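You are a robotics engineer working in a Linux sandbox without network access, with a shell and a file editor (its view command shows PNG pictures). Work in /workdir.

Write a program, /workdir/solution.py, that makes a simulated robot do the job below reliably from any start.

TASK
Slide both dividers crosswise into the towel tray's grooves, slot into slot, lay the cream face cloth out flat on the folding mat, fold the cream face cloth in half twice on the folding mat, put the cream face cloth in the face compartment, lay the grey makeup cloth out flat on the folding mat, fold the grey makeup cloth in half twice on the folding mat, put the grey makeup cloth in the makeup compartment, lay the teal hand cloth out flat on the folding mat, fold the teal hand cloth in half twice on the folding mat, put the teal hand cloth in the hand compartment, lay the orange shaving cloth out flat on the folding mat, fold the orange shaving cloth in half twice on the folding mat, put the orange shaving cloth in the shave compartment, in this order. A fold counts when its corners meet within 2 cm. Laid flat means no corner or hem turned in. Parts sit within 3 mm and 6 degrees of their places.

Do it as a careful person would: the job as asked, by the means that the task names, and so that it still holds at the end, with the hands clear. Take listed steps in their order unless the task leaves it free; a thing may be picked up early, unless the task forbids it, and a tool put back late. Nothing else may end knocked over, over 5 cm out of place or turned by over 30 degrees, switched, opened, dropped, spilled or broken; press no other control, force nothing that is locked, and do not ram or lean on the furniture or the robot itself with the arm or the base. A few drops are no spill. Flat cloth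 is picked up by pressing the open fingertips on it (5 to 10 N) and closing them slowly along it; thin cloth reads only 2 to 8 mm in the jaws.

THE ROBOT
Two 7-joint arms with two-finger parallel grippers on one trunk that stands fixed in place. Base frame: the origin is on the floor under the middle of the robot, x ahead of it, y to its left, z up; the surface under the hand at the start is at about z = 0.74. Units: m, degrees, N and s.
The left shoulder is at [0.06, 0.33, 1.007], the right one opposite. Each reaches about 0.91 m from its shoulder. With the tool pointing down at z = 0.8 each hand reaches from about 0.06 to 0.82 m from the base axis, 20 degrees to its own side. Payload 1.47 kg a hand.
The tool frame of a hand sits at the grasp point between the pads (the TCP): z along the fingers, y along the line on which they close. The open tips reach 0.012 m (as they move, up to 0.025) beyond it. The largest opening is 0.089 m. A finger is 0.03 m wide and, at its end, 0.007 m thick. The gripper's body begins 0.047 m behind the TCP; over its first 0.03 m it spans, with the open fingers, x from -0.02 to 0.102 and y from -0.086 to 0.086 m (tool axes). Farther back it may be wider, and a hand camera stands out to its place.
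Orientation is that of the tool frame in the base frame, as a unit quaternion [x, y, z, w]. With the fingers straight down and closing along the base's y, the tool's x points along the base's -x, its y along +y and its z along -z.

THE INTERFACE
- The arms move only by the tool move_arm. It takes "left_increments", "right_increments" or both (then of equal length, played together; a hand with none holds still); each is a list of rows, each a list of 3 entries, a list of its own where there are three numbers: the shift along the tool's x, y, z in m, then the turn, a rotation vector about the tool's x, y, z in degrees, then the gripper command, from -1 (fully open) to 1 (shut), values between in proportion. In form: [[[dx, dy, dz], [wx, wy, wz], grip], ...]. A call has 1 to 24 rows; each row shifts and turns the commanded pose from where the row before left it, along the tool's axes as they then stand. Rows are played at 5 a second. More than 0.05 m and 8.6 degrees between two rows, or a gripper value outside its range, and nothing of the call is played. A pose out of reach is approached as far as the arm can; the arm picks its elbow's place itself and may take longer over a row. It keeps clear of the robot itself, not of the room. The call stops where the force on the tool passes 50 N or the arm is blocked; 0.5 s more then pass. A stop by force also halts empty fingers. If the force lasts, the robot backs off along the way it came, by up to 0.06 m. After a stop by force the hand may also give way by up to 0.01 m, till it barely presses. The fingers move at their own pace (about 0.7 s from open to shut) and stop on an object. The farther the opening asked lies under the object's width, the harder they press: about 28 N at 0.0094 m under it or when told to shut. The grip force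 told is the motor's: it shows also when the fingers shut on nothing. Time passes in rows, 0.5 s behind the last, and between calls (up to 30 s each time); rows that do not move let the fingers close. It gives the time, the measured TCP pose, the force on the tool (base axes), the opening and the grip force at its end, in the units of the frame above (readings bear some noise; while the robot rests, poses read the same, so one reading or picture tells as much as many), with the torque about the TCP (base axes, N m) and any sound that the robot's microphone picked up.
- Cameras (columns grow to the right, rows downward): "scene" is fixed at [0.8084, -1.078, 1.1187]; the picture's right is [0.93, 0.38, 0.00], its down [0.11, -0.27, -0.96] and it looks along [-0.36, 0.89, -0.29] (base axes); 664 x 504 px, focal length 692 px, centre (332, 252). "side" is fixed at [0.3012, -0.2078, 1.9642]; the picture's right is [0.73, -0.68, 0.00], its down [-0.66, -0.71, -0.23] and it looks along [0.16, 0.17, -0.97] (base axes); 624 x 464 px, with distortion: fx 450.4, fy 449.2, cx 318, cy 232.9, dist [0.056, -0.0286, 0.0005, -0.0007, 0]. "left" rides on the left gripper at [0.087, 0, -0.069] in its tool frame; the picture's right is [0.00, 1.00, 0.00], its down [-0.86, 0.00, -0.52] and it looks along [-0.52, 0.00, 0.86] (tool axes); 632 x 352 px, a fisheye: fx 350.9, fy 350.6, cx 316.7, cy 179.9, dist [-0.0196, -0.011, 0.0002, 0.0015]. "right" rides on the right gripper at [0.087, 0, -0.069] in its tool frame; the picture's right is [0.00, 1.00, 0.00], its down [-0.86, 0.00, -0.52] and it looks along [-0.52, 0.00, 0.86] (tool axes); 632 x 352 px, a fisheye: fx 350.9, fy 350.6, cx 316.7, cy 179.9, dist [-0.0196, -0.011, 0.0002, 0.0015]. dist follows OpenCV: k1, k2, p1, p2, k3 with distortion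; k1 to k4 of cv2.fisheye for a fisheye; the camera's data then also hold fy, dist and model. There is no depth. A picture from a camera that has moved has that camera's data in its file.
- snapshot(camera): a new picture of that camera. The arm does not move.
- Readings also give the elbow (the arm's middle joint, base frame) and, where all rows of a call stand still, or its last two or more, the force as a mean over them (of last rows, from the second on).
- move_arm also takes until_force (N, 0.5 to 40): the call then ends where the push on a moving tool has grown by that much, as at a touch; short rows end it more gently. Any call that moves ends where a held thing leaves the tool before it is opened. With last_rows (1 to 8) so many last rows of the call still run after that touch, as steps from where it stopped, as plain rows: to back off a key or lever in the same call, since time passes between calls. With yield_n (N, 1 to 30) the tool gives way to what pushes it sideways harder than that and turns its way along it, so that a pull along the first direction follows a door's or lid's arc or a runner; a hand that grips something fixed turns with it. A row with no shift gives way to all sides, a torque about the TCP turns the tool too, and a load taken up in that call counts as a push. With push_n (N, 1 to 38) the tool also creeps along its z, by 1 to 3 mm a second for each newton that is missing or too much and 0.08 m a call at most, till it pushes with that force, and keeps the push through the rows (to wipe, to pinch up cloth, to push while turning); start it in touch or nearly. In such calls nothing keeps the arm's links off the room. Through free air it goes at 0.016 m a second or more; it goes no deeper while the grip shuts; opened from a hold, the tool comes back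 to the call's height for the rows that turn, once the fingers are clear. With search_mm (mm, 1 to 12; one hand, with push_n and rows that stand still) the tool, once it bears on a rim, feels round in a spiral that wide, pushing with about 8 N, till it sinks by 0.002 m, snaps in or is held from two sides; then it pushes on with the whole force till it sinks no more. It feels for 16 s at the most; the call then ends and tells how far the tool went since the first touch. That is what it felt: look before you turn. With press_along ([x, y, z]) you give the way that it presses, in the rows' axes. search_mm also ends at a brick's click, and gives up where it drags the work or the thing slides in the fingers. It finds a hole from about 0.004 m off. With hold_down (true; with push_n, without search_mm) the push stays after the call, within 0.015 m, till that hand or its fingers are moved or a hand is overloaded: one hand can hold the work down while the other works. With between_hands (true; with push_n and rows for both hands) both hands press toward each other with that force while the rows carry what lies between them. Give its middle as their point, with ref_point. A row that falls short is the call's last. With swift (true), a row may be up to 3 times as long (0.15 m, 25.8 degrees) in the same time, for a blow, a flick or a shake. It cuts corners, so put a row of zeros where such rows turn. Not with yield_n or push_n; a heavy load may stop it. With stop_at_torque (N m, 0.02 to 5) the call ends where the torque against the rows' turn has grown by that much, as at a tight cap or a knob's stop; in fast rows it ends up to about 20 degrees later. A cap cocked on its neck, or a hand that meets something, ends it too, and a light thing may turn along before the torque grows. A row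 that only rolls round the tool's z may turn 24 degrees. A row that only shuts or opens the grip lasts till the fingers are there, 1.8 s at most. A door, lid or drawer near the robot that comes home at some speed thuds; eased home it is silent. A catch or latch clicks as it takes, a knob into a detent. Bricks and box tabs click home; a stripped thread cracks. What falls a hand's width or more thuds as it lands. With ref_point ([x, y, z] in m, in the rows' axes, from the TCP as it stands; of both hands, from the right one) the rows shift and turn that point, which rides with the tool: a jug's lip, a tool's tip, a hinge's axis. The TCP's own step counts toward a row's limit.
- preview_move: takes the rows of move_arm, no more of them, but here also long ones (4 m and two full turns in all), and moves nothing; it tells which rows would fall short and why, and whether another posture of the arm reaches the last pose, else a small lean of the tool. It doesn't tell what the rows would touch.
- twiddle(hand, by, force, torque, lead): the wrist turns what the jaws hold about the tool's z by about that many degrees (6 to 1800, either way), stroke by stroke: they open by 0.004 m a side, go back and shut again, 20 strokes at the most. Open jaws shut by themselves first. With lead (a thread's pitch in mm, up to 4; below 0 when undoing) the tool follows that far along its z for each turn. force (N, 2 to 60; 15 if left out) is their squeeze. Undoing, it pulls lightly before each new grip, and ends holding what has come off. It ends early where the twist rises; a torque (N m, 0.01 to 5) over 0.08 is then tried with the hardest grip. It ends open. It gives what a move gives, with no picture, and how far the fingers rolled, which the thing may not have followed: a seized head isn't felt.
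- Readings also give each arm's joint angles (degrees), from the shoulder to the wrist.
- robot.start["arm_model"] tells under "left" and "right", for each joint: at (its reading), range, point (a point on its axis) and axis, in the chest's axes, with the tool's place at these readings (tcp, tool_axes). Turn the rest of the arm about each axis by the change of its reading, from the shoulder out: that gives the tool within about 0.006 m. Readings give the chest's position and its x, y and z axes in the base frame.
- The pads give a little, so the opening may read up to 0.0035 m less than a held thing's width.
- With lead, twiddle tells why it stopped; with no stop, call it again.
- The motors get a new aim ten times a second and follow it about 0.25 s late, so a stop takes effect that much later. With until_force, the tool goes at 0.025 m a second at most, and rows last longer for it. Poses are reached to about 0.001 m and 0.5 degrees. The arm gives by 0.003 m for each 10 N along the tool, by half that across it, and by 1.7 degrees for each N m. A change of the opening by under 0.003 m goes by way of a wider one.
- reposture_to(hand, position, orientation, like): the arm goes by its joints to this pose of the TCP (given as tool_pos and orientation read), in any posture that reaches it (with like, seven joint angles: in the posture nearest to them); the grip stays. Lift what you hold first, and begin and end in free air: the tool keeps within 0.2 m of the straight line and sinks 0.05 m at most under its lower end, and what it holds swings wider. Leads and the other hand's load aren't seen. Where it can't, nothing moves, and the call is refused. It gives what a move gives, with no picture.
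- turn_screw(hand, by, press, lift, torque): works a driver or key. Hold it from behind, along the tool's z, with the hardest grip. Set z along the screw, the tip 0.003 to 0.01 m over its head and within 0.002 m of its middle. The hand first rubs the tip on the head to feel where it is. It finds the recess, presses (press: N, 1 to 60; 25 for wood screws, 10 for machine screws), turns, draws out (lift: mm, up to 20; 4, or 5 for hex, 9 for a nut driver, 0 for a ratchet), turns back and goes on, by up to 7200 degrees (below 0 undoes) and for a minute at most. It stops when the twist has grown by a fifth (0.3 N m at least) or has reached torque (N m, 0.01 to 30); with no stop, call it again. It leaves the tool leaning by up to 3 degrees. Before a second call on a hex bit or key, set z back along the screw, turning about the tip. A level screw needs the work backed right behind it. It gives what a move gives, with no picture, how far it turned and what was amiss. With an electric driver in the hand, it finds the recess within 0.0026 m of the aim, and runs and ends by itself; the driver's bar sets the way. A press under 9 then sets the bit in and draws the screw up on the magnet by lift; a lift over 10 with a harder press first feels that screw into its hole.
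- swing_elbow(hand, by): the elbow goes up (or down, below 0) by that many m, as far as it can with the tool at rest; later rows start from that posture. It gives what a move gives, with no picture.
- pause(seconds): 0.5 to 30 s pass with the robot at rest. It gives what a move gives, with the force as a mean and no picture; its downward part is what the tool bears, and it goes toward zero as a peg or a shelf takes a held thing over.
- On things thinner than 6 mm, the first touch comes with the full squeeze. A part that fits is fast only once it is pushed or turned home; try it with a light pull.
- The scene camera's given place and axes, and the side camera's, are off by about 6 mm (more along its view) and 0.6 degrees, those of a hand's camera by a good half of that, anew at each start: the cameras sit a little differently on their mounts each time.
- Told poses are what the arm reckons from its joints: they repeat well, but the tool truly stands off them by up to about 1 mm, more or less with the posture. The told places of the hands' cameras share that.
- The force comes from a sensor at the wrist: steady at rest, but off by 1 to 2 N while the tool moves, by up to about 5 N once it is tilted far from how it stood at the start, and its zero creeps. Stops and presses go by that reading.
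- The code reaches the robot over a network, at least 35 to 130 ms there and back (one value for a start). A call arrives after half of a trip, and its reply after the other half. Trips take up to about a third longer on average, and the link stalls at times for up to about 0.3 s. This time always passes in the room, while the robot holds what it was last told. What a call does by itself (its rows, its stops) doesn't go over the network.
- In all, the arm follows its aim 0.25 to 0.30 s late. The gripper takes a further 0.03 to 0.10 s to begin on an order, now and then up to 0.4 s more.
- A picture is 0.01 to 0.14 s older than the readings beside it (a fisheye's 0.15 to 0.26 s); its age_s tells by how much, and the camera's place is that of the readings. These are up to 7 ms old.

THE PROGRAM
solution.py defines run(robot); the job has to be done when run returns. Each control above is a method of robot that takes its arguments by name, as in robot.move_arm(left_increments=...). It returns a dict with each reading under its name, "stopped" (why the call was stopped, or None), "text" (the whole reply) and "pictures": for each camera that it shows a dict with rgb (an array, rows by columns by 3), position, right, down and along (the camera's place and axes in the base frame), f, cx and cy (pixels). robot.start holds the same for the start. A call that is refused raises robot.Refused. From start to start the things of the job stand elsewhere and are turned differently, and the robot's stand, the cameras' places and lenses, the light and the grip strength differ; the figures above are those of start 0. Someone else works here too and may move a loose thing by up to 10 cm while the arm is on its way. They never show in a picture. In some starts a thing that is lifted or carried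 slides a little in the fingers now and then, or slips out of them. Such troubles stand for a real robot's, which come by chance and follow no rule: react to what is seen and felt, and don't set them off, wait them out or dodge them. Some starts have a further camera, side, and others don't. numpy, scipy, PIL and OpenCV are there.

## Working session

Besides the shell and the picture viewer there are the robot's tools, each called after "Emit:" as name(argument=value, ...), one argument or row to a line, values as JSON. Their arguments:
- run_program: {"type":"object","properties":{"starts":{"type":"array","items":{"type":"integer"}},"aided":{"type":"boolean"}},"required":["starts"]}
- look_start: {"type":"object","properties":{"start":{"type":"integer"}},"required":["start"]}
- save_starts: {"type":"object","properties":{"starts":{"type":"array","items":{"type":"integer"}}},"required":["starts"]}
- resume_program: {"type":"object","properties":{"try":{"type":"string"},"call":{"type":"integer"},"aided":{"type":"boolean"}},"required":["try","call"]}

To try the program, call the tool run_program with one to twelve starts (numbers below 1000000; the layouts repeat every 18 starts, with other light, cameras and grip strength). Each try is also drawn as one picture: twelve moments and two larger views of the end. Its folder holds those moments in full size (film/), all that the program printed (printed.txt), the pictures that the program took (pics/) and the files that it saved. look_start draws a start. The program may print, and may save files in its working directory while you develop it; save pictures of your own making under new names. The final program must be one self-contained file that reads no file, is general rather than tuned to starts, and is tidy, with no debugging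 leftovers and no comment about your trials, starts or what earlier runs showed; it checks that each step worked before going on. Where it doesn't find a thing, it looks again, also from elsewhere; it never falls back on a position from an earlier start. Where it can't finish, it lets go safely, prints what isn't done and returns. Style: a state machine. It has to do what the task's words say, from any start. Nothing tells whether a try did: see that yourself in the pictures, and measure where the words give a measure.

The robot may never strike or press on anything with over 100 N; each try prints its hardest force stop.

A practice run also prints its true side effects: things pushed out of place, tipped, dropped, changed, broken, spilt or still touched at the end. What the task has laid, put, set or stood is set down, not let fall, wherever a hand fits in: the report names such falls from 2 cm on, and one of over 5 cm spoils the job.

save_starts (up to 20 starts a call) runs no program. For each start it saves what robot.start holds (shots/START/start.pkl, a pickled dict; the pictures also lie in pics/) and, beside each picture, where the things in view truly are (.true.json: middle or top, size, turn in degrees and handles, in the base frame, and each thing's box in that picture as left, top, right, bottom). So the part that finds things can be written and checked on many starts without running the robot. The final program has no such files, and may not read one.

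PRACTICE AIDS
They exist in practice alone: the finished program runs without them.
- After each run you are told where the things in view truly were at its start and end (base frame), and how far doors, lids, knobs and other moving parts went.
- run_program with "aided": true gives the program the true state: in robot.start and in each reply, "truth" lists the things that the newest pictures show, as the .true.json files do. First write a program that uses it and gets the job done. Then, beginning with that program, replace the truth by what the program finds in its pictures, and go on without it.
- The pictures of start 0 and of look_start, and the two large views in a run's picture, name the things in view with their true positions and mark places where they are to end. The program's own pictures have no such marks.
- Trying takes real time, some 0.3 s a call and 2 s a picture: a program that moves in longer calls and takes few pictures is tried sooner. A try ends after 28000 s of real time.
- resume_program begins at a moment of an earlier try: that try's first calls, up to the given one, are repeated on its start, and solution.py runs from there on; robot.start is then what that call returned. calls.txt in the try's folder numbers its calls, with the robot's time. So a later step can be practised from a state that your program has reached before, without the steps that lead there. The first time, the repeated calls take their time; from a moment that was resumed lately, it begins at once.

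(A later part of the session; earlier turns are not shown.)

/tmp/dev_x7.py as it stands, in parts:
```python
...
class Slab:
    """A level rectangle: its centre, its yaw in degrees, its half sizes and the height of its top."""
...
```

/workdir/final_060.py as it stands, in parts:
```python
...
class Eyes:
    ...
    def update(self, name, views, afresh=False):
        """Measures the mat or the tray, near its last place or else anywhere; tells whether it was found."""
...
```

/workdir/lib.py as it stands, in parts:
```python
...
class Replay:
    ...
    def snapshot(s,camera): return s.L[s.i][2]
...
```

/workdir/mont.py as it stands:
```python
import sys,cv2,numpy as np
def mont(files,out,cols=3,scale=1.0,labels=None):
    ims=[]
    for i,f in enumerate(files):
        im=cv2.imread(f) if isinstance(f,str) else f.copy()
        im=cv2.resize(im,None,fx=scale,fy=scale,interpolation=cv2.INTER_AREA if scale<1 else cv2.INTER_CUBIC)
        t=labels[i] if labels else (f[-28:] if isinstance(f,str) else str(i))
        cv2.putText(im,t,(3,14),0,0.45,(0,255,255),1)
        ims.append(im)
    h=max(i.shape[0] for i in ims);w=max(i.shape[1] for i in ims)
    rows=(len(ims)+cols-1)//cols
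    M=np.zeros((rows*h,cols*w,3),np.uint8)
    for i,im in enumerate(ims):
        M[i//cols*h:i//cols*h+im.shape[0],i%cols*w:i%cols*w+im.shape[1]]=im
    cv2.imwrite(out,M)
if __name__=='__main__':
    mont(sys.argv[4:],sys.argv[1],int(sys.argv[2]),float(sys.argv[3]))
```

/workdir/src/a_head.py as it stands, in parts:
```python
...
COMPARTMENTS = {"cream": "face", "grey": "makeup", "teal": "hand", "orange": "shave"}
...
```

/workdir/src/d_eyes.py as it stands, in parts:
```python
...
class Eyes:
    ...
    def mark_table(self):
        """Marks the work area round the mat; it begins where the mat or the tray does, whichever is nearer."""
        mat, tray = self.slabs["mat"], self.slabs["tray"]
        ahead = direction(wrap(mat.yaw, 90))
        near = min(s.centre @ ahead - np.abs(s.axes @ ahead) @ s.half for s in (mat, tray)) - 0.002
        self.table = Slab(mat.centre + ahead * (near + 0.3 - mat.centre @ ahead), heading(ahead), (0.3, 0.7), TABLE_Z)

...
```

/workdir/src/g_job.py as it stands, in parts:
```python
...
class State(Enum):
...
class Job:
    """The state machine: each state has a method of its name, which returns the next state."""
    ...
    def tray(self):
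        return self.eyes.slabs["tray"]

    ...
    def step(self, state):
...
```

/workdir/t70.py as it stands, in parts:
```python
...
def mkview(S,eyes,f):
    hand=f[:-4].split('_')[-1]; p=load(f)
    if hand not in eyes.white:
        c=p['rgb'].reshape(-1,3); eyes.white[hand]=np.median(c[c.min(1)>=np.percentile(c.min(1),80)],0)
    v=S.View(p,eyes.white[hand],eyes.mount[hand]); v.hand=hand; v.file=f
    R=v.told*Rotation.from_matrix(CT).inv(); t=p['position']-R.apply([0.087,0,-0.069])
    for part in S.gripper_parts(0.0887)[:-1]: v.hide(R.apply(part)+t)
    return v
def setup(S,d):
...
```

```bash
cd /workdir && sed -n 205,232p runs/060_start4043/calls.txt | tr '\n' ';'; echo; sed -n 181,340p solution.py; sed -n 1333,1357p solution.py; sed -n 1465,1486p solution.py
```

```text
205 435.8 s snapshot;206 435.9 s snapshot;207 439.2 s move_arm;208 439.9 s move_arm;209 442.2 s reposture_to;210 443.0 s move_arm;211 443.1 s snapshot;212 444.2 s reposture_to;213 447.4 s move_arm;214 451.0 s move_arm;215 455.6 s move_arm;216 458.7 s move_arm;217 460.5 s move_arm;218 462.5 s move_arm;219 462.5 s snapshot;220 464.4 s move_arm;221 464.4 s snapshot;222 466.3 s move_arm;223 466.4 s snapshot;224 468.1 s move_arm;225 470.8 s move_arm;226 475.0 s move_arm;227 476.8 s move_arm;228 480.9 s move_arm;229 482.6 s move_arm;230 482.7 s snapshot;231 484.9 s move_arm;232 489.1 s move_arm;
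    def outward(self, xy):
        return heading(np.asarray(xy) - self.shoulder)

    def azimuth(self, xy, az, period=360.0):
        """The azimuth equal to az (up to the period) that is nearest to the middle of the wrist's range."""
        return self.outward(xy) + wrap(az - self.outward(xy), period)

    def lean(self, xy, z=MAT_Z, wanted=(0.0, 0.0)):
        """The lean of the fingers, nearest to the wanted one, with which the arm reaches a place."""
        reach = np.asarray(xy) - self.shoulder
        leans = wanted + np.outer(np.arange(0, 70, 0.5), unit(reach))
        fingers = Rotation.from_rotvec(leans @ [[0, -1, 0], [1, 0, 0]], degrees=True).apply([0, 0, -1])
        stretch = np.linalg.norm(lifted(xy, z) - HAND_LENGTH * fingers - self.points[0], axis=1)
        lean = leans[np.maximum(stretch, ARM_LENGTH - 0.06 * np.clip(z - MAT_Z, 0, 0.15)).argmin()]
        nearest = np.sqrt(max(FOLDED_LENGTH ** 2 - (z + HAND_LENGTH - self.points[0, 2]) ** 2, 0))
        too_near = np.degrees((nearest - np.linalg.norm(reach)) / HAND_LENGTH) + lean @ unit(reach)
        return lean - unit(reach) * max(too_near, 0)

    def reaching(self, p):
        return changed(p, lean=self.lean(p[:2], p[2], p[4:6]))

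    def overhead(self, xy, z, az=None, lean=28.0):
        """A pose from which the camera looks down on a place."""
        az = self.outward(xy) if az is None else az
        place = xy - 0.04 * direction(az)
        limit = 0.69 + 0.25 * np.sin(np.radians(lean)) * (direction(az) @ unit(place - self.shoulder))
        place = self.shoulder + unit(place - self.shoulder) * np.clip(distance(place, self.shoulder), 0.22, limit)
        return pose(place, z, az, FULL_OPEN, lean * direction(az))


class Hands:
    """Moves both hands along straight legs between poses and keeps track of what was commanded."""

    def __init__(self, robot):
        self.robot, self.reading = robot, robot.start
        self.arms = {hand: Arm(robot.start, hand) for hand in HANDS}
        self.at = {}
        for hand in HANDS:
            self.resync(hand, 0.0 if self.width(hand) < 0.015 else self.width(hand))

    def width(self, hand):
        return self.reading[hand + "_grip_width"]

    def force(self, hand):
        return np.array(self.reading[hand + "_force"])

    def torque(self, hand):
        return np.array(self.reading[hand + "_ft_torque"])

    def holds(self, hand):
        return self.at[hand][6] == 0 and 0.0008 < self.width(hand) < 0.026

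    def position(self, hand):
        return self.reading[hand + "_tool_pos"] + self.rotation(hand).apply([0, 0, tip_reach(self.width(hand))])

    def rotation(self, hand):
        return Rotation.from_quat(self.reading[hand + "_orientation"])

    def measured(self, hand):
        place, turn = self.position(hand), self.rotation(hand)
        fingers = turn.apply([0, 0, 1])
        lean = unit(fingers[:2]) * np.degrees(np.arctan2(np.linalg.norm(fingers[:2]), -fingers[2]))
        upright = Rotation.from_rotvec([lean[1], -lean[0], 0], degrees=True).inv() * turn
        az = self.arms[hand].azimuth(place[:2], heading(upright.apply([1, 0, 0])))
        return pose(place, place[2], az, self.width(hand), lean)

    def resync(self, hand, width):
        self.at[hand] = changed(self.measured(hand), width=width)

    def reposture(self, hand, goal, swing=0.0):
        with suppress(self.robot.Refused):
            self.reading = self.robot.reposture_to(
                hand=hand, position=tcp_of(goal).tolist(), orientation=rotation_of(goal).as_quat().tolist(),
                like=self.arms[hand].posture(goal, swing).tolist())
            self.at[hand] = changed(goal, width=self.at[hand][6])

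    def travel(self, **goals):
        """Brings hands to their goals by way of the free air above the table; tells whether they got there."""
        goals = {hand: self.arms[hand].reaching(p) for hand, p in goals.items()}
        legs = [{hand: changed(p, z=max(p[2], CLEAR_Z)) for hand, p in goals.items()}]
        if min(self.at[hand][2] for hand in goals) < CLEAR_Z - 0.01:
            legs.insert(0, {hand: changed(self.at[hand], z=max(self.at[hand][2], CLEAR_Z)) for hand in goals})
        if any(self.holds(hand) for hand in goals):
            self.carry(*legs, goals, goals)
        else:
            self.move(*legs, dict(goals, step=0.04), goals, swift=True)
        for hand, goal in goals.items():
            if not self.arrived(hand, goal) or (self.wound_up(hand) and not self.holds(hand)):
                self.move({hand: changed(self.at[hand], z=max(self.at[hand][2], CLEAR_Z + 0.06))})
                self.reposture(hand, self.arms[hand].reaching(changed(goal, z=max(goal[2], CLEAR_Z + 0.06))))
                self.move({hand: goal})
            self.resync(hand, goal[6])
        return all(self.arrived(hand, goal, slack=2) for hand, goal in goals.items())

    def wound_up(self, hand):
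        """Whether the first joint, which the third can undo, has drifted far from the way that the arm points."""
        arm = self.arms[hand]
        return abs(self.reading[hand + "_joint angles"][0] * arm.axes[0, 2] - arm.outward(self.at[hand][:2])) > 60

    def arrived(self, hand, goal, slack=1):
        return (distance(self.reading[hand + "_tool_pos"], tcp_of(goal)) < 0.006 * slack
                and (self.rotation(hand) * rotation_of(goal).inv()).magnitude() < np.radians(4) * slack)

    def move(self, *legs, **options):
        """Each leg maps hands to poses; "step" is its pace in m a row and "rows" its least length.

        Returns whether the whole way was played."""
        used = [hand for hand in HANDS if any(hand in leg for leg in legs)]
        pace, turn_pace = (0.07, 20.0) if options.get("swift") else (0.046, 8.2)
        track = {hand: [self.at[hand]] for hand in used}
        for leg in legs:
            spans = {hand: self.arms[hand].reaching(leg[hand]) - track[hand][-1] if hand in leg else np.zeros(7)
                     for hand in used}
            count = int(np.ceil(max([leg.get("rows", 1)] + [max(
                np.linalg.norm(s[:3]) / leg.get("step", pace),
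                (np.linalg.norm(s[3:6]) + 0.3 * min(abs(s[3]), np.linalg.norm(s[4:6]))) / turn_pace)
                for s in spans.values()])))
            for hand in used:
                first = track[hand][-1]
                track[hand] += [first + spans[hand] * ((k + 1) / count) for k in range(count)]
        rows = [dict(zip(used, poses)) for poses in zip(*track.values())][1:]
        self.play({hand: track[hand][:25] for hand in used}, options)
        stop, short, done = self.reading["stopped"], self.fell_short(), 24
        if stop:
            if "left the tool" not in stop or any(self.at[hand][6] == 0 for hand in used):
                return False
            done = int(re.search(r"\d+", stop)[0]) - 1
        elif short:
            done = int(re.search(r"\d+", short)[0])
            if any(distance(self.reading[hand + "_tool_pos"], tcp_of(p)) > 0.012 for hand, p in rows[done - 1].items()):
                return False
        return not rows[done:] or self.move(*rows[done:], **options)

    def fell_short(self):
        return next((text for key, text in self.reading.items() if "out of reach" in key), None)

    def carry(self, *legs, **options):
        if not self.move(*legs, **options):
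            raise Interrupted

    def play(self, track, options):
        rows = {}
        for hand, poses in track.items():
            turns = [rotation_of(p) for p in poses]
            rows[hand + "_increments"] = [
                [ra.inv().apply(tcp_of(b) - tcp_of(a)).round(6).tolist(),
                 (ra.inv() * rb).as_rotvec(degrees=True).round(4).tolist(), grip_command(b[6])]
                for a, b, ra, rb in zip(poses, poses[1:], turns, turns[1:])]
        self.reading = self.robot.move_arm(**rows, **options)
        for hand, poses in track.items():
            self.at[hand] = poses[-1]
            if self.reading["stopped"] or self.fell_short():
                self.resync(hand, poses[-1][6])
            elif "push_n" in options:
                fingers = rotation_of(poses[-1]).apply([0, 0, 1])
                crept = (self.position(hand) - poses[-1][:3] - 0.0003 * self.force(hand)) @ fingers
                self.at[hand] = poses[-1] + np.r_[crept * fingers, 0, 0, 0, 0]


# ---------------------------------------------------------------- cameras
    def recover(self):
        """Sets down on the mat whatever is still held after a broken-off move."""
        holding = [hand for hand in HANDS if self.hands.holds(hand)]
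        if self.item in DIVIDERS:
            if holding:
                return State.REGRIP_DIVIDER
            self.stands[self.item] = self.hands.at["right"][:2], self.hands.at["right"][3]
            return State.TAKE_DIVIDER
        hands = self.hands
        raised = [hand for hand in holding if hands.at[hand][2] > MAT_Z + 0.04]
        if len(raised) == 2:
            self.lay_down(distance(hands.at["left"][:2], hands.at["right"][:2]), 0.23)
            return State.INSPECT
        if raised:
            self.step_aside(other(raised[0]))
            self.trail(raised[0], hands.at[raised[0]][3])
            return State.OPEN_UP
        shut = [hand for hand in HANDS if hands.at[hand][6] == 0] or HANDS
        self.places[self.item] = np.mean([hands.at[hand][:2] for hand in shut], 0)
        self.let_go(shut, np.zeros(2), width=0.05)
        return State.INSPECT if self.mat.outside(self.places[self.item]) < 0.02 else State.FIND_CLOTH

    # ------------------------------------------------------------ laying out

    def intruder(self, depth):
    def open_up(self):
        """The free hand takes the hem near the trailing corner; laid down by both, the cloth shows a whole edge."""
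        holder = next(hand for hand in HANDS if self.hands.at[hand][6] == 0)
        hand, held = other(holder), self.hands.at[holder][:2]
        side = SIDE[hand]
        views = self.eyes.look(hand, **{hand: pose(held + 0.35 * side * self.mat.axes[1], 0.98, 90 * side, FULL_OPEN,
                                                   (0, 8 * side))})
        self.see_cloth(views, self.mat.centre)
        corners = [c for c in self.cloth.corners() if distance(c.tip, held) > 0.24] if self.cloth else []
        if not corners:
            self.let_go([holder], -side * self.mat.axes[1], sweep=0.01)
            return State.INSPECT
        corner = max(corners, key=lambda c: distance(c.tip, held) + 0.03 * c.merit)
        way = 1 if corner.on_length > corner.back_length else -1
        before, hem, after = np.take(self.cloth.points, corner.index + way * np.array([60, 72, 84]), 0, mode="wrap")
        place = hem + 0.018 * way * left_of(unit(after - before))
        az = 90 * side + wrap(heading(place - held) - 90 * side)
        self.pinch(**{hand: pose(place, self.ground(place), self.within_wrist(hand, place, az), 0.045)})
        self.lay_down(distance(place, held) - 0.005, 0.23)
        return State.INSPECT

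    def within_wrist(self, hand, place, az):
```

```bash
cd /workdir && cat > solution.py <<'EOF'
def run(robot):
    print(robot.start["text"][:1500])
    for c in ("scene", "side", "left"):
        robot.snapshot(camera=c)
EOF
```

```text
(no output)
```

Emit:
resume_program(
  try="060_start4043",
  call=217,
)

```text
start 4043: the program ran to its end; ended at 461 s after 3 calls; force stops 0; side effects: none; picture: runs/061_start4043/film.png
truly, at the start (base frame, m): short tray divider middle [0.645, -0.27, 0.766], turned -90.0 degrees; long tray divider middle [0.685, -0.27, 0.766], turned -90.0 degrees; cream face cloth middle [0.336, 0.432, 0.759], its own corners [[0.27, 0.365, 0.743], [0.356, 0.397, 0.742], [0.433, 0.41, 0.745], [0.274, 0.548, 0.75]], 36% lying open; folding mat top [0.365, 0.15, 0.743], turned -90.0 degrees; face compartment top [0.34, -0.155, 0.745], turned -90.0 degrees; grey makeup cloth middle [0.648, 0.498, 0.76], its own corners [[0.701, 0.423, 0.743], [0.687, 0.515, 0.743], [0.69, 0.585, 0.748], [0.531, 0.451, 0.749]], 37% lying open; makeup compartment top [0.34, -0.325, 0.745], turned -90.0 degrees; teal hand cloth middle [0.633, 0.289, 0.762], its own corners [[0.635, 0.364, 0.746], [0.694, 0.279, 0.743], [0.502, 0.245, 0.749], [0.71, 0.31, 0.77]], 25% lying open; hand compartment top [0.521, -0.155, 0.745], turned -90.0 degrees; orange shaving cloth middle [0.596, 0.04, 0.759], its own corners [[0.535, 0.119, 0.743], [0.551, 0.024, 0.743], [0.55, -0.051, 0.745], [0.722, 0.082, 0.749]], 39% lying open; shave compartment top [0.521, -0.325, 0.745], turned -90.0 degrees; bamboo towel tray middle [0.43, -0.24, 0.76], turned -90.0 degrees
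truly, at the end (base frame, m): short tray divider middle [0.437, -0.245, 0.767], turned -90.0 degrees; long tray divider middle [0.437, -0.244, 0.767], turned 0.0 degrees; cream face cloth middle [0.346, -0.163, 0.758], its own corners [[0.292, -0.093, 0.753], [0.287, -0.102, 0.748], [0.287, -0.107, 0.767], [0.286, -0.098, 0.761]], 26% lying open; folding mat top [0.365, 0.15, 0.743], turned -90.0 degrees; face compartment top [0.346, -0.159, 0.745], turned -90.0 degrees; grey makeup cloth middle [0.648, 0.498, 0.76], its own corners [[0.701, 0.423, 0.743], [0.687, 0.515, 0.743], [0.69, 0.585, 0.748], [0.531, 0.451, 0.749]], 37% lying open; makeup compartment top [0.346, -0.33, 0.745], turned -90.0 degrees; teal hand cloth middle [0.633, 0.289, 0.761], its own corners [[0.635, 0.364, 0.746], [0.694, 0.279, 0.743], [0.502, 0.24, 0.746], [0.711, 0.31, 0.769]], 25% lying open; hand compartment top [0.527, -0.159, 0.745], turned -90.0 degrees; orange shaving cloth middle [0.596, 0.04, 0.759], its own corners [[0.535, 0.119, 0.743], [0.551, 0.024, 0.743], [0.55, -0.051, 0.745], [0.722, 0.082, 0.749]], 39% lying open; shave compartment top [0.527, -0.33, 0.745], turned -90.0 degrees; bamboo towel tray middle [0.437, -0.245, 0.76], turned -90.0 degrees
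time: 460.5
left_tool_pos: [0.3879, 0.5686, 1.042]
left_orientation: [0.866, 0.5, 0.002, 0.0]
left_force: [0.7, 0.1, 0.5]
left_ft_torque: [-0.02, 0.11, 0.0]
left_grip_width: 0.0883
left_finger_force: 0.1
left_joint angles: [13.9, -20.6, -42.6, 119.3, -14.3, 76.4, 36.5]
left_elbow: [0.0029, 0.381, 1.2949]
right_tool_pos: [0.3429, -0.1333, 0.8467]
right_orientation: [0.755, 0.612, -0.156, -0.176]
right_force: [-0.1, -0.2, 0.0]
right_ft_torque: [0.0, 0.01, -0.01]
right_grip_width: 0.0552
right_finger_force: 0.0
right_joint angles: [8.5, 4.4, 17.1, 132.9, 15.3, 66.5, -61.2]
right_elbow: [0.1289, -0.3039, 1.295]
right joints allow a turn about the tool's z of: [230.0, -110.0]
chest position: [-0.0001, 0.0001, 1.0068]
chest axes: [[1.0, 0.0, 0.0], [0.0, 1.0, 0.0], [0.0, 0.0, 1.0]]
```

```bash
cd /workdir && cp solution.py probe.py && cp final_060.py solution.py
```

```text
(no output)
```

```bash
cd /workdir && cat > mkprobe.py <<'EOF'
import sys,importlib,numpy as np,t70
name,body=sys.argv[1:3]
S=importlib.import_module(name)
eyes,fs,q=t70.setup(S,'runs/060_start4043')
L=lambda d:{k:np.asarray(v).tolist() for k,v in d.items()}
white=L(eyes.white)
src=open(name+'.py').read()
src+=f'''

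def prepared(robot):
    job = Job(robot)
    A = lambda d: {{k: np.array(v) for k, v in d.items()}}
    job.eyes.white = A({white}); job.eyes.mount = A({L(eyes.mount)}); job.quarters = A({L(q)})
    job.eyes.slabs = {{k: Slab(*v) for k, v in {({k:(s.centre.tolist(),float(s.yaw),s.half.tolist(),s.z) for k,s in eyes.slabs.items()})}.items()}}
    job.eyes.mark_table(); job.todo = list(COMPARTMENTS)
    job.places = A(dict(cream=(0.34,-0.16), grey=(0.648,0.498), teal=(0.633,0.289), orange=(0.596,0.04)))
    play = job.hands.play
    def loud(track, options):
        play(track, options)
        r = job.hands.reading
        if r["stopped"]:
            print("STOP", r["time"], r["stopped"], r["right_tool_pos"], r["right_force"], r["right_ft_torque"], r["right_joint angles"], [(t[0].round(3).tolist(), t[-1].round(3).tolist()) for t in track.values()])
            for c in ("scene", "side"): robot.snapshot(camera=c)
    job.hands.play = loud
    return job
'''+open(body).read()
open('solution.py','w').write(src)
EOF
cat > body1.txt <<'EOF'

def run(robot):
    job = prepared(robot); state = State.CHECK_STOWED
    for _ in range(2):
        state = job.step(state); print(job.hands.reading["time"], state, job.gaps, job.tray.centre, job.tray.yaw)
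EOF
python3 mkprobe.py final_060 body1.txt
```

```text
(no output)
```

Emit:
resume_program(
  try="060_start4043",
  call=217,
)

```text
start 4043: the program ran to its end; ended at 481 s after 11 calls; force stops 0; side effects: spa face is still touched; picture: runs/062_start4043/film.png
truly, at the start (base frame, m): short tray divider middle [0.645, -0.27, 0.766], turned -90.0 degrees; long tray divider middle [0.685, -0.27, 0.766], turned -90.0 degrees; cream face cloth middle [0.336, 0.432, 0.759], its own corners [[0.27, 0.365, 0.743], [0.356, 0.397, 0.742], [0.433, 0.41, 0.745], [0.274, 0.548, 0.75]], 36% lying open; folding mat top [0.365, 0.15, 0.743], turned -90.0 degrees; face compartment top [0.34, -0.155, 0.745], turned -90.0 degrees; grey makeup cloth middle [0.648, 0.498, 0.76], its own corners [[0.701, 0.423, 0.743], [0.687, 0.515, 0.743], [0.69, 0.585, 0.748], [0.531, 0.451, 0.749]], 37% lying open; makeup compartment top [0.34, -0.325, 0.745], turned -90.0 degrees; teal hand cloth middle [0.633, 0.289, 0.762], its own corners [[0.635, 0.364, 0.746], [0.694, 0.279, 0.743], [0.502, 0.245, 0.749], [0.71, 0.31, 0.77]], 25% lying open; hand compartment top [0.521, -0.155, 0.745], turned -90.0 degrees; orange shaving cloth middle [0.596, 0.04, 0.759], its own corners [[0.535, 0.119, 0.743], [0.551, 0.024, 0.743], [0.55, -0.051, 0.745], [0.722, 0.082, 0.749]], 39% lying open; shave compartment top [0.521, -0.325, 0.745], turned -90.0 degrees; bamboo towel tray middle [0.43, -0.24, 0.76], turned -90.0 degrees
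truly, at the end (base frame, m): short tray divider middle [0.437, -0.245, 0.767], turned -90.0 degrees; long tray divider middle [0.437, -0.244, 0.767], turned 0.0 degrees; cream face cloth middle [0.381, 0.053, 0.764], its own corners [[0.331, 0.008, 0.746], [0.375, 0.119, 0.746], [0.343, -0.022, 0.765], [0.339, -0.028, 0.757]], 23% lying open; folding mat top [0.365, 0.15, 0.743], turned -90.0 degrees; face compartment top [0.346, -0.159, 0.745], turned -90.0 degrees; grey makeup cloth middle [0.648, 0.498, 0.76], its own corners [[0.701, 0.423, 0.743], [0.687, 0.515, 0.743], [0.69, 0.585, 0.748], [0.531, 0.451, 0.749]], 37% lying open; makeup compartment top [0.346, -0.33, 0.745], turned -90.0 degrees; teal hand cloth middle [0.633, 0.289, 0.761], its own corners [[0.635, 0.364, 0.746], [0.694, 0.279, 0.743], [0.502, 0.24, 0.746], [0.711, 0.31, 0.769]], 25% lying open; hand compartment top [0.527, -0.159, 0.745], turned -90.0 degrees; orange shaving cloth middle [0.596, 0.04, 0.759], its own corners [[0.535, 0.119, 0.743], [0.551, 0.024, 0.743], [0.55, -0.051, 0.745], [0.722, 0.082, 0.749]], 39% lying open; shave compartment top [0.527, -0.33, 0.745], turned -90.0 degrees; bamboo towel tray middle [0.437, -0.245, 0.76], turned -90.0 degrees
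466.4 State.UNFOLD {'cream': 0.03682502525939483} [ 0.43907835 -0.24579607] 0.18697690865087116
480.6 State.OPEN_UP {'cream': 0.03682502525939483} [ 0.43907835 -0.24579607] 0.18697690865087116
```

```bash
cd /workdir && cp final_060.py solution.py; cat > t72.py <<'EOF'
import cv2,numpy as np,glob
def plain(rgb):
    c=rgb.reshape(-1,3); return np.median(c[c.min(1)>=np.percentile(c.min(1),80)],0)
def fixed(rgb):
    c=rgb.reshape(-1,3); w=plain(rgb)
    u=c[c.max(1)<245]; tint=np.median(u[u.min(1)>=np.percentile(u.min(1),97)],0)
    return tint*w.min()/tint.min(),tint
r=cv2.imread('runs/060_start4043/pics/006_right.png')[...,::-1]
print(plain(r),fixed(r))
for d in sorted(glob.glob('runs/060_*'))[:-1]:
  for f in ('005_left','006_right'):
    r=cv2.imread(d+'/pics/'+f+'.png')[...,::-1]; w=plain(r); g=285/w.max()
    e=fixed(np.clip(r*g,0,255).round())[0]
    print(d[-4:],f,(w*g).round(),e.round(),np.log(e/(w*g)).round(3))
EOF
python3 t72.py
```

```text
[255. 255. 244.] (array([294.71910112, 330.35955056, 244.        ]), array([215., 241., 178.]))
4032 005_left [285. 278. 249.] [293. 284. 249.] [0.026 0.021 0.   ]
4032 006_right [285. 274. 244.] [285. 283. 244.] [0.001 0.031 0.001]
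4033 005_left [285. 272. 250.] [287. 274. 250.] [0.007 0.007 0.002]
4033 006_right [285. 276. 258.] [267. 284. 255.] [-0.065  0.026 -0.01 ]
4034 005_left [285. 267. 228.] [292. 272. 228.] [0.025 0.019 0.   ]
4034 006_right [285. 259. 221.] [260. 269. 221.] [-0.093  0.039 -0.001]
4035 005_left [285. 267. 238.] [296. 274. 238.] [0.037 0.025 0.002]
4035 006_right [285. 272. 243.] [286. 278. 243.] [ 0.004  0.022 -0.002]
4036 005_left [285. 280. 251.] [290. 284. 251.] [ 0.016  0.012 -0.001]
4036 006_right [285. 270. 239.] [288. 277. 239.] [ 0.009  0.023 -0.   ]
4037 005_left [285. 270. 236.] [291. 276. 236.] [0.02  0.021 0.001]
4037 006_right [285. 280. 247.] [286. 286. 247.] [0.003 0.022 0.001]
4038 005_left [285. 278. 247.] [290. 283. 247.] [ 0.018  0.018 -0.   ]
4038 006_right [285. 281. 245.] [287. 287. 245.] [0.009 0.022 0.002]
4039 005_left [285. 267. 226.] [288. 269. 226.] [ 0.01   0.007 -0.001]
4039 006_right [285. 251. 214.] [279. 260. 214.] [-0.02   0.033  0.001]
4040 005_left [285. 279. 238.] [287. 281. 238.] [0.006 0.006 0.002]
4040 006_right [285. 269. 226.] [259. 281. 226.] [-0.096  0.043  0.001]
4041 005_left [285. 270. 230.] [291. 274. 230.] [ 0.021  0.018 -0.001]
4041 006_right [285. 264. 216.] [251. 272. 216.] [-0.126  0.028 -0.002]
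4042 005_left [285. 283. 240.] [288. 286. 240.] [0.01  0.008 0.001]
4042 006_right [285. 266. 222.] [290. 272. 222.] [ 0.017  0.02  -0.001]
```

```bash
cd /workdir && cmp solution.py final_060.py && echo "solution.py is the file of run 060" && python3 -m py_compile solution.py && grep -n -E "open\(|truth|imwrite|pickle|print\(" solution.py; for d in runs/060_*; do echo $d $(cat $d/printed.txt); done; cat > t73.py <<'EOF'
import t70,final_060 as S,os,numpy as np
eyes,fs,q=t70.setup(S,'runs/060_start4043')
for f in fs:
    n=int(os.path.basename(f)[:3])
    if 'right' in f and n in (125,250,259,423,432,667,676,757,765,902,911):
        eyes.update('tray',[t70.mkview(S,eyes,f)]); t=eyes.slabs['tray']; print(n,t.centre.round(3),round(t.yaw,1))
EOF
python3 t73.py
```

```text
solution.py is the file of run 060
934:            print("Not done:", ", ".join(left) or "the last check", "-", reason)
1720:        print("Not done: " + "; ".join(faults) if faults else "Done: the dividers sit and the four cloths are stowed.")
runs/060_start4032 Done: the dividers sit and the four cloths are stowed.
runs/060_start4033 Done: the dividers sit and the four cloths are stowed.
runs/060_start4034 Done: the dividers sit and the four cloths are stowed.
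runs/060_start4035 Done: the dividers sit and the four cloths are stowed.
runs/060_start4036 Done: the dividers sit and the four cloths are stowed.
runs/060_start4037 Done: the dividers sit and the four cloths are stowed.
runs/060_start4038 Done: the dividers sit and the four cloths are stowed.
runs/060_start4039 Done: the dividers sit and the four cloths are stowed.
runs/060_start4040 Done: the dividers sit and the four cloths are stowed.
runs/060_start4041 Done: the dividers sit and the four cloths are stowed.
runs/060_start4042 Done: the dividers sit and the four cloths are stowed.
runs/060_start4043 Not done: the cream cloth, the grey cloth, the teal cloth, the orange cloth - no success at the step open_up
125 [ 0.438 -0.245] 0.1
250 [ 0.439 -0.246] 0.1
259 [ 0.439 -0.246] 0.1
423 [ 0.429 -0.25 ] -7.0
432 [ 0.428 -0.251] -6.9
667 [ 0.44  -0.238] -7.9
676 [ 0.44  -0.238] -7.9
757 [ 0.439 -0.238] -7.9
765 [ 0.439 -0.238] -7.9
902 [ 0.441 -0.236] -8.1
911 [ 0.44  -0.236] -8.1
```

View /workdir/runs/060_start4042/film.png

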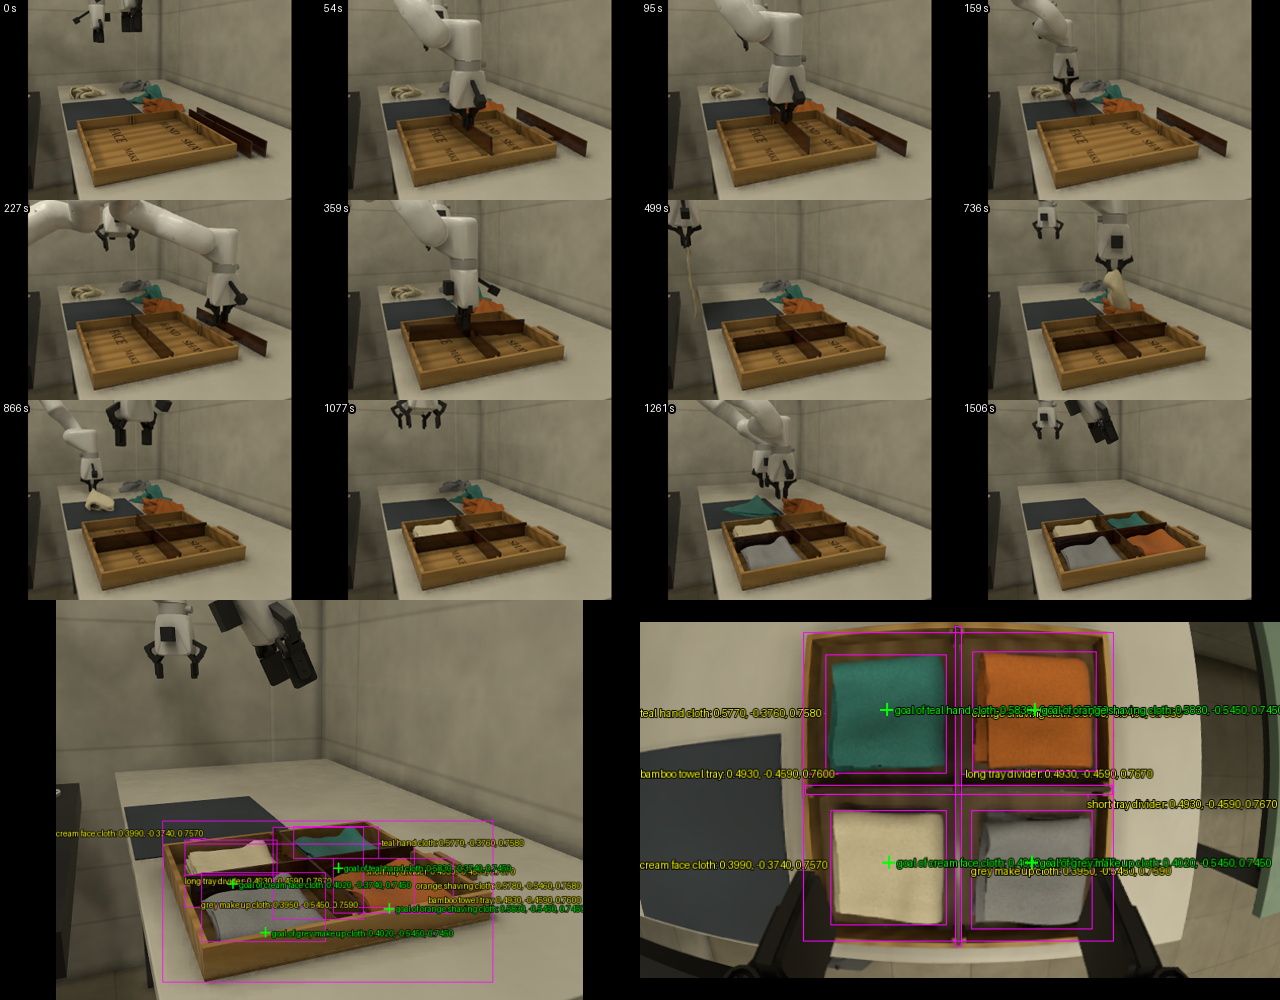

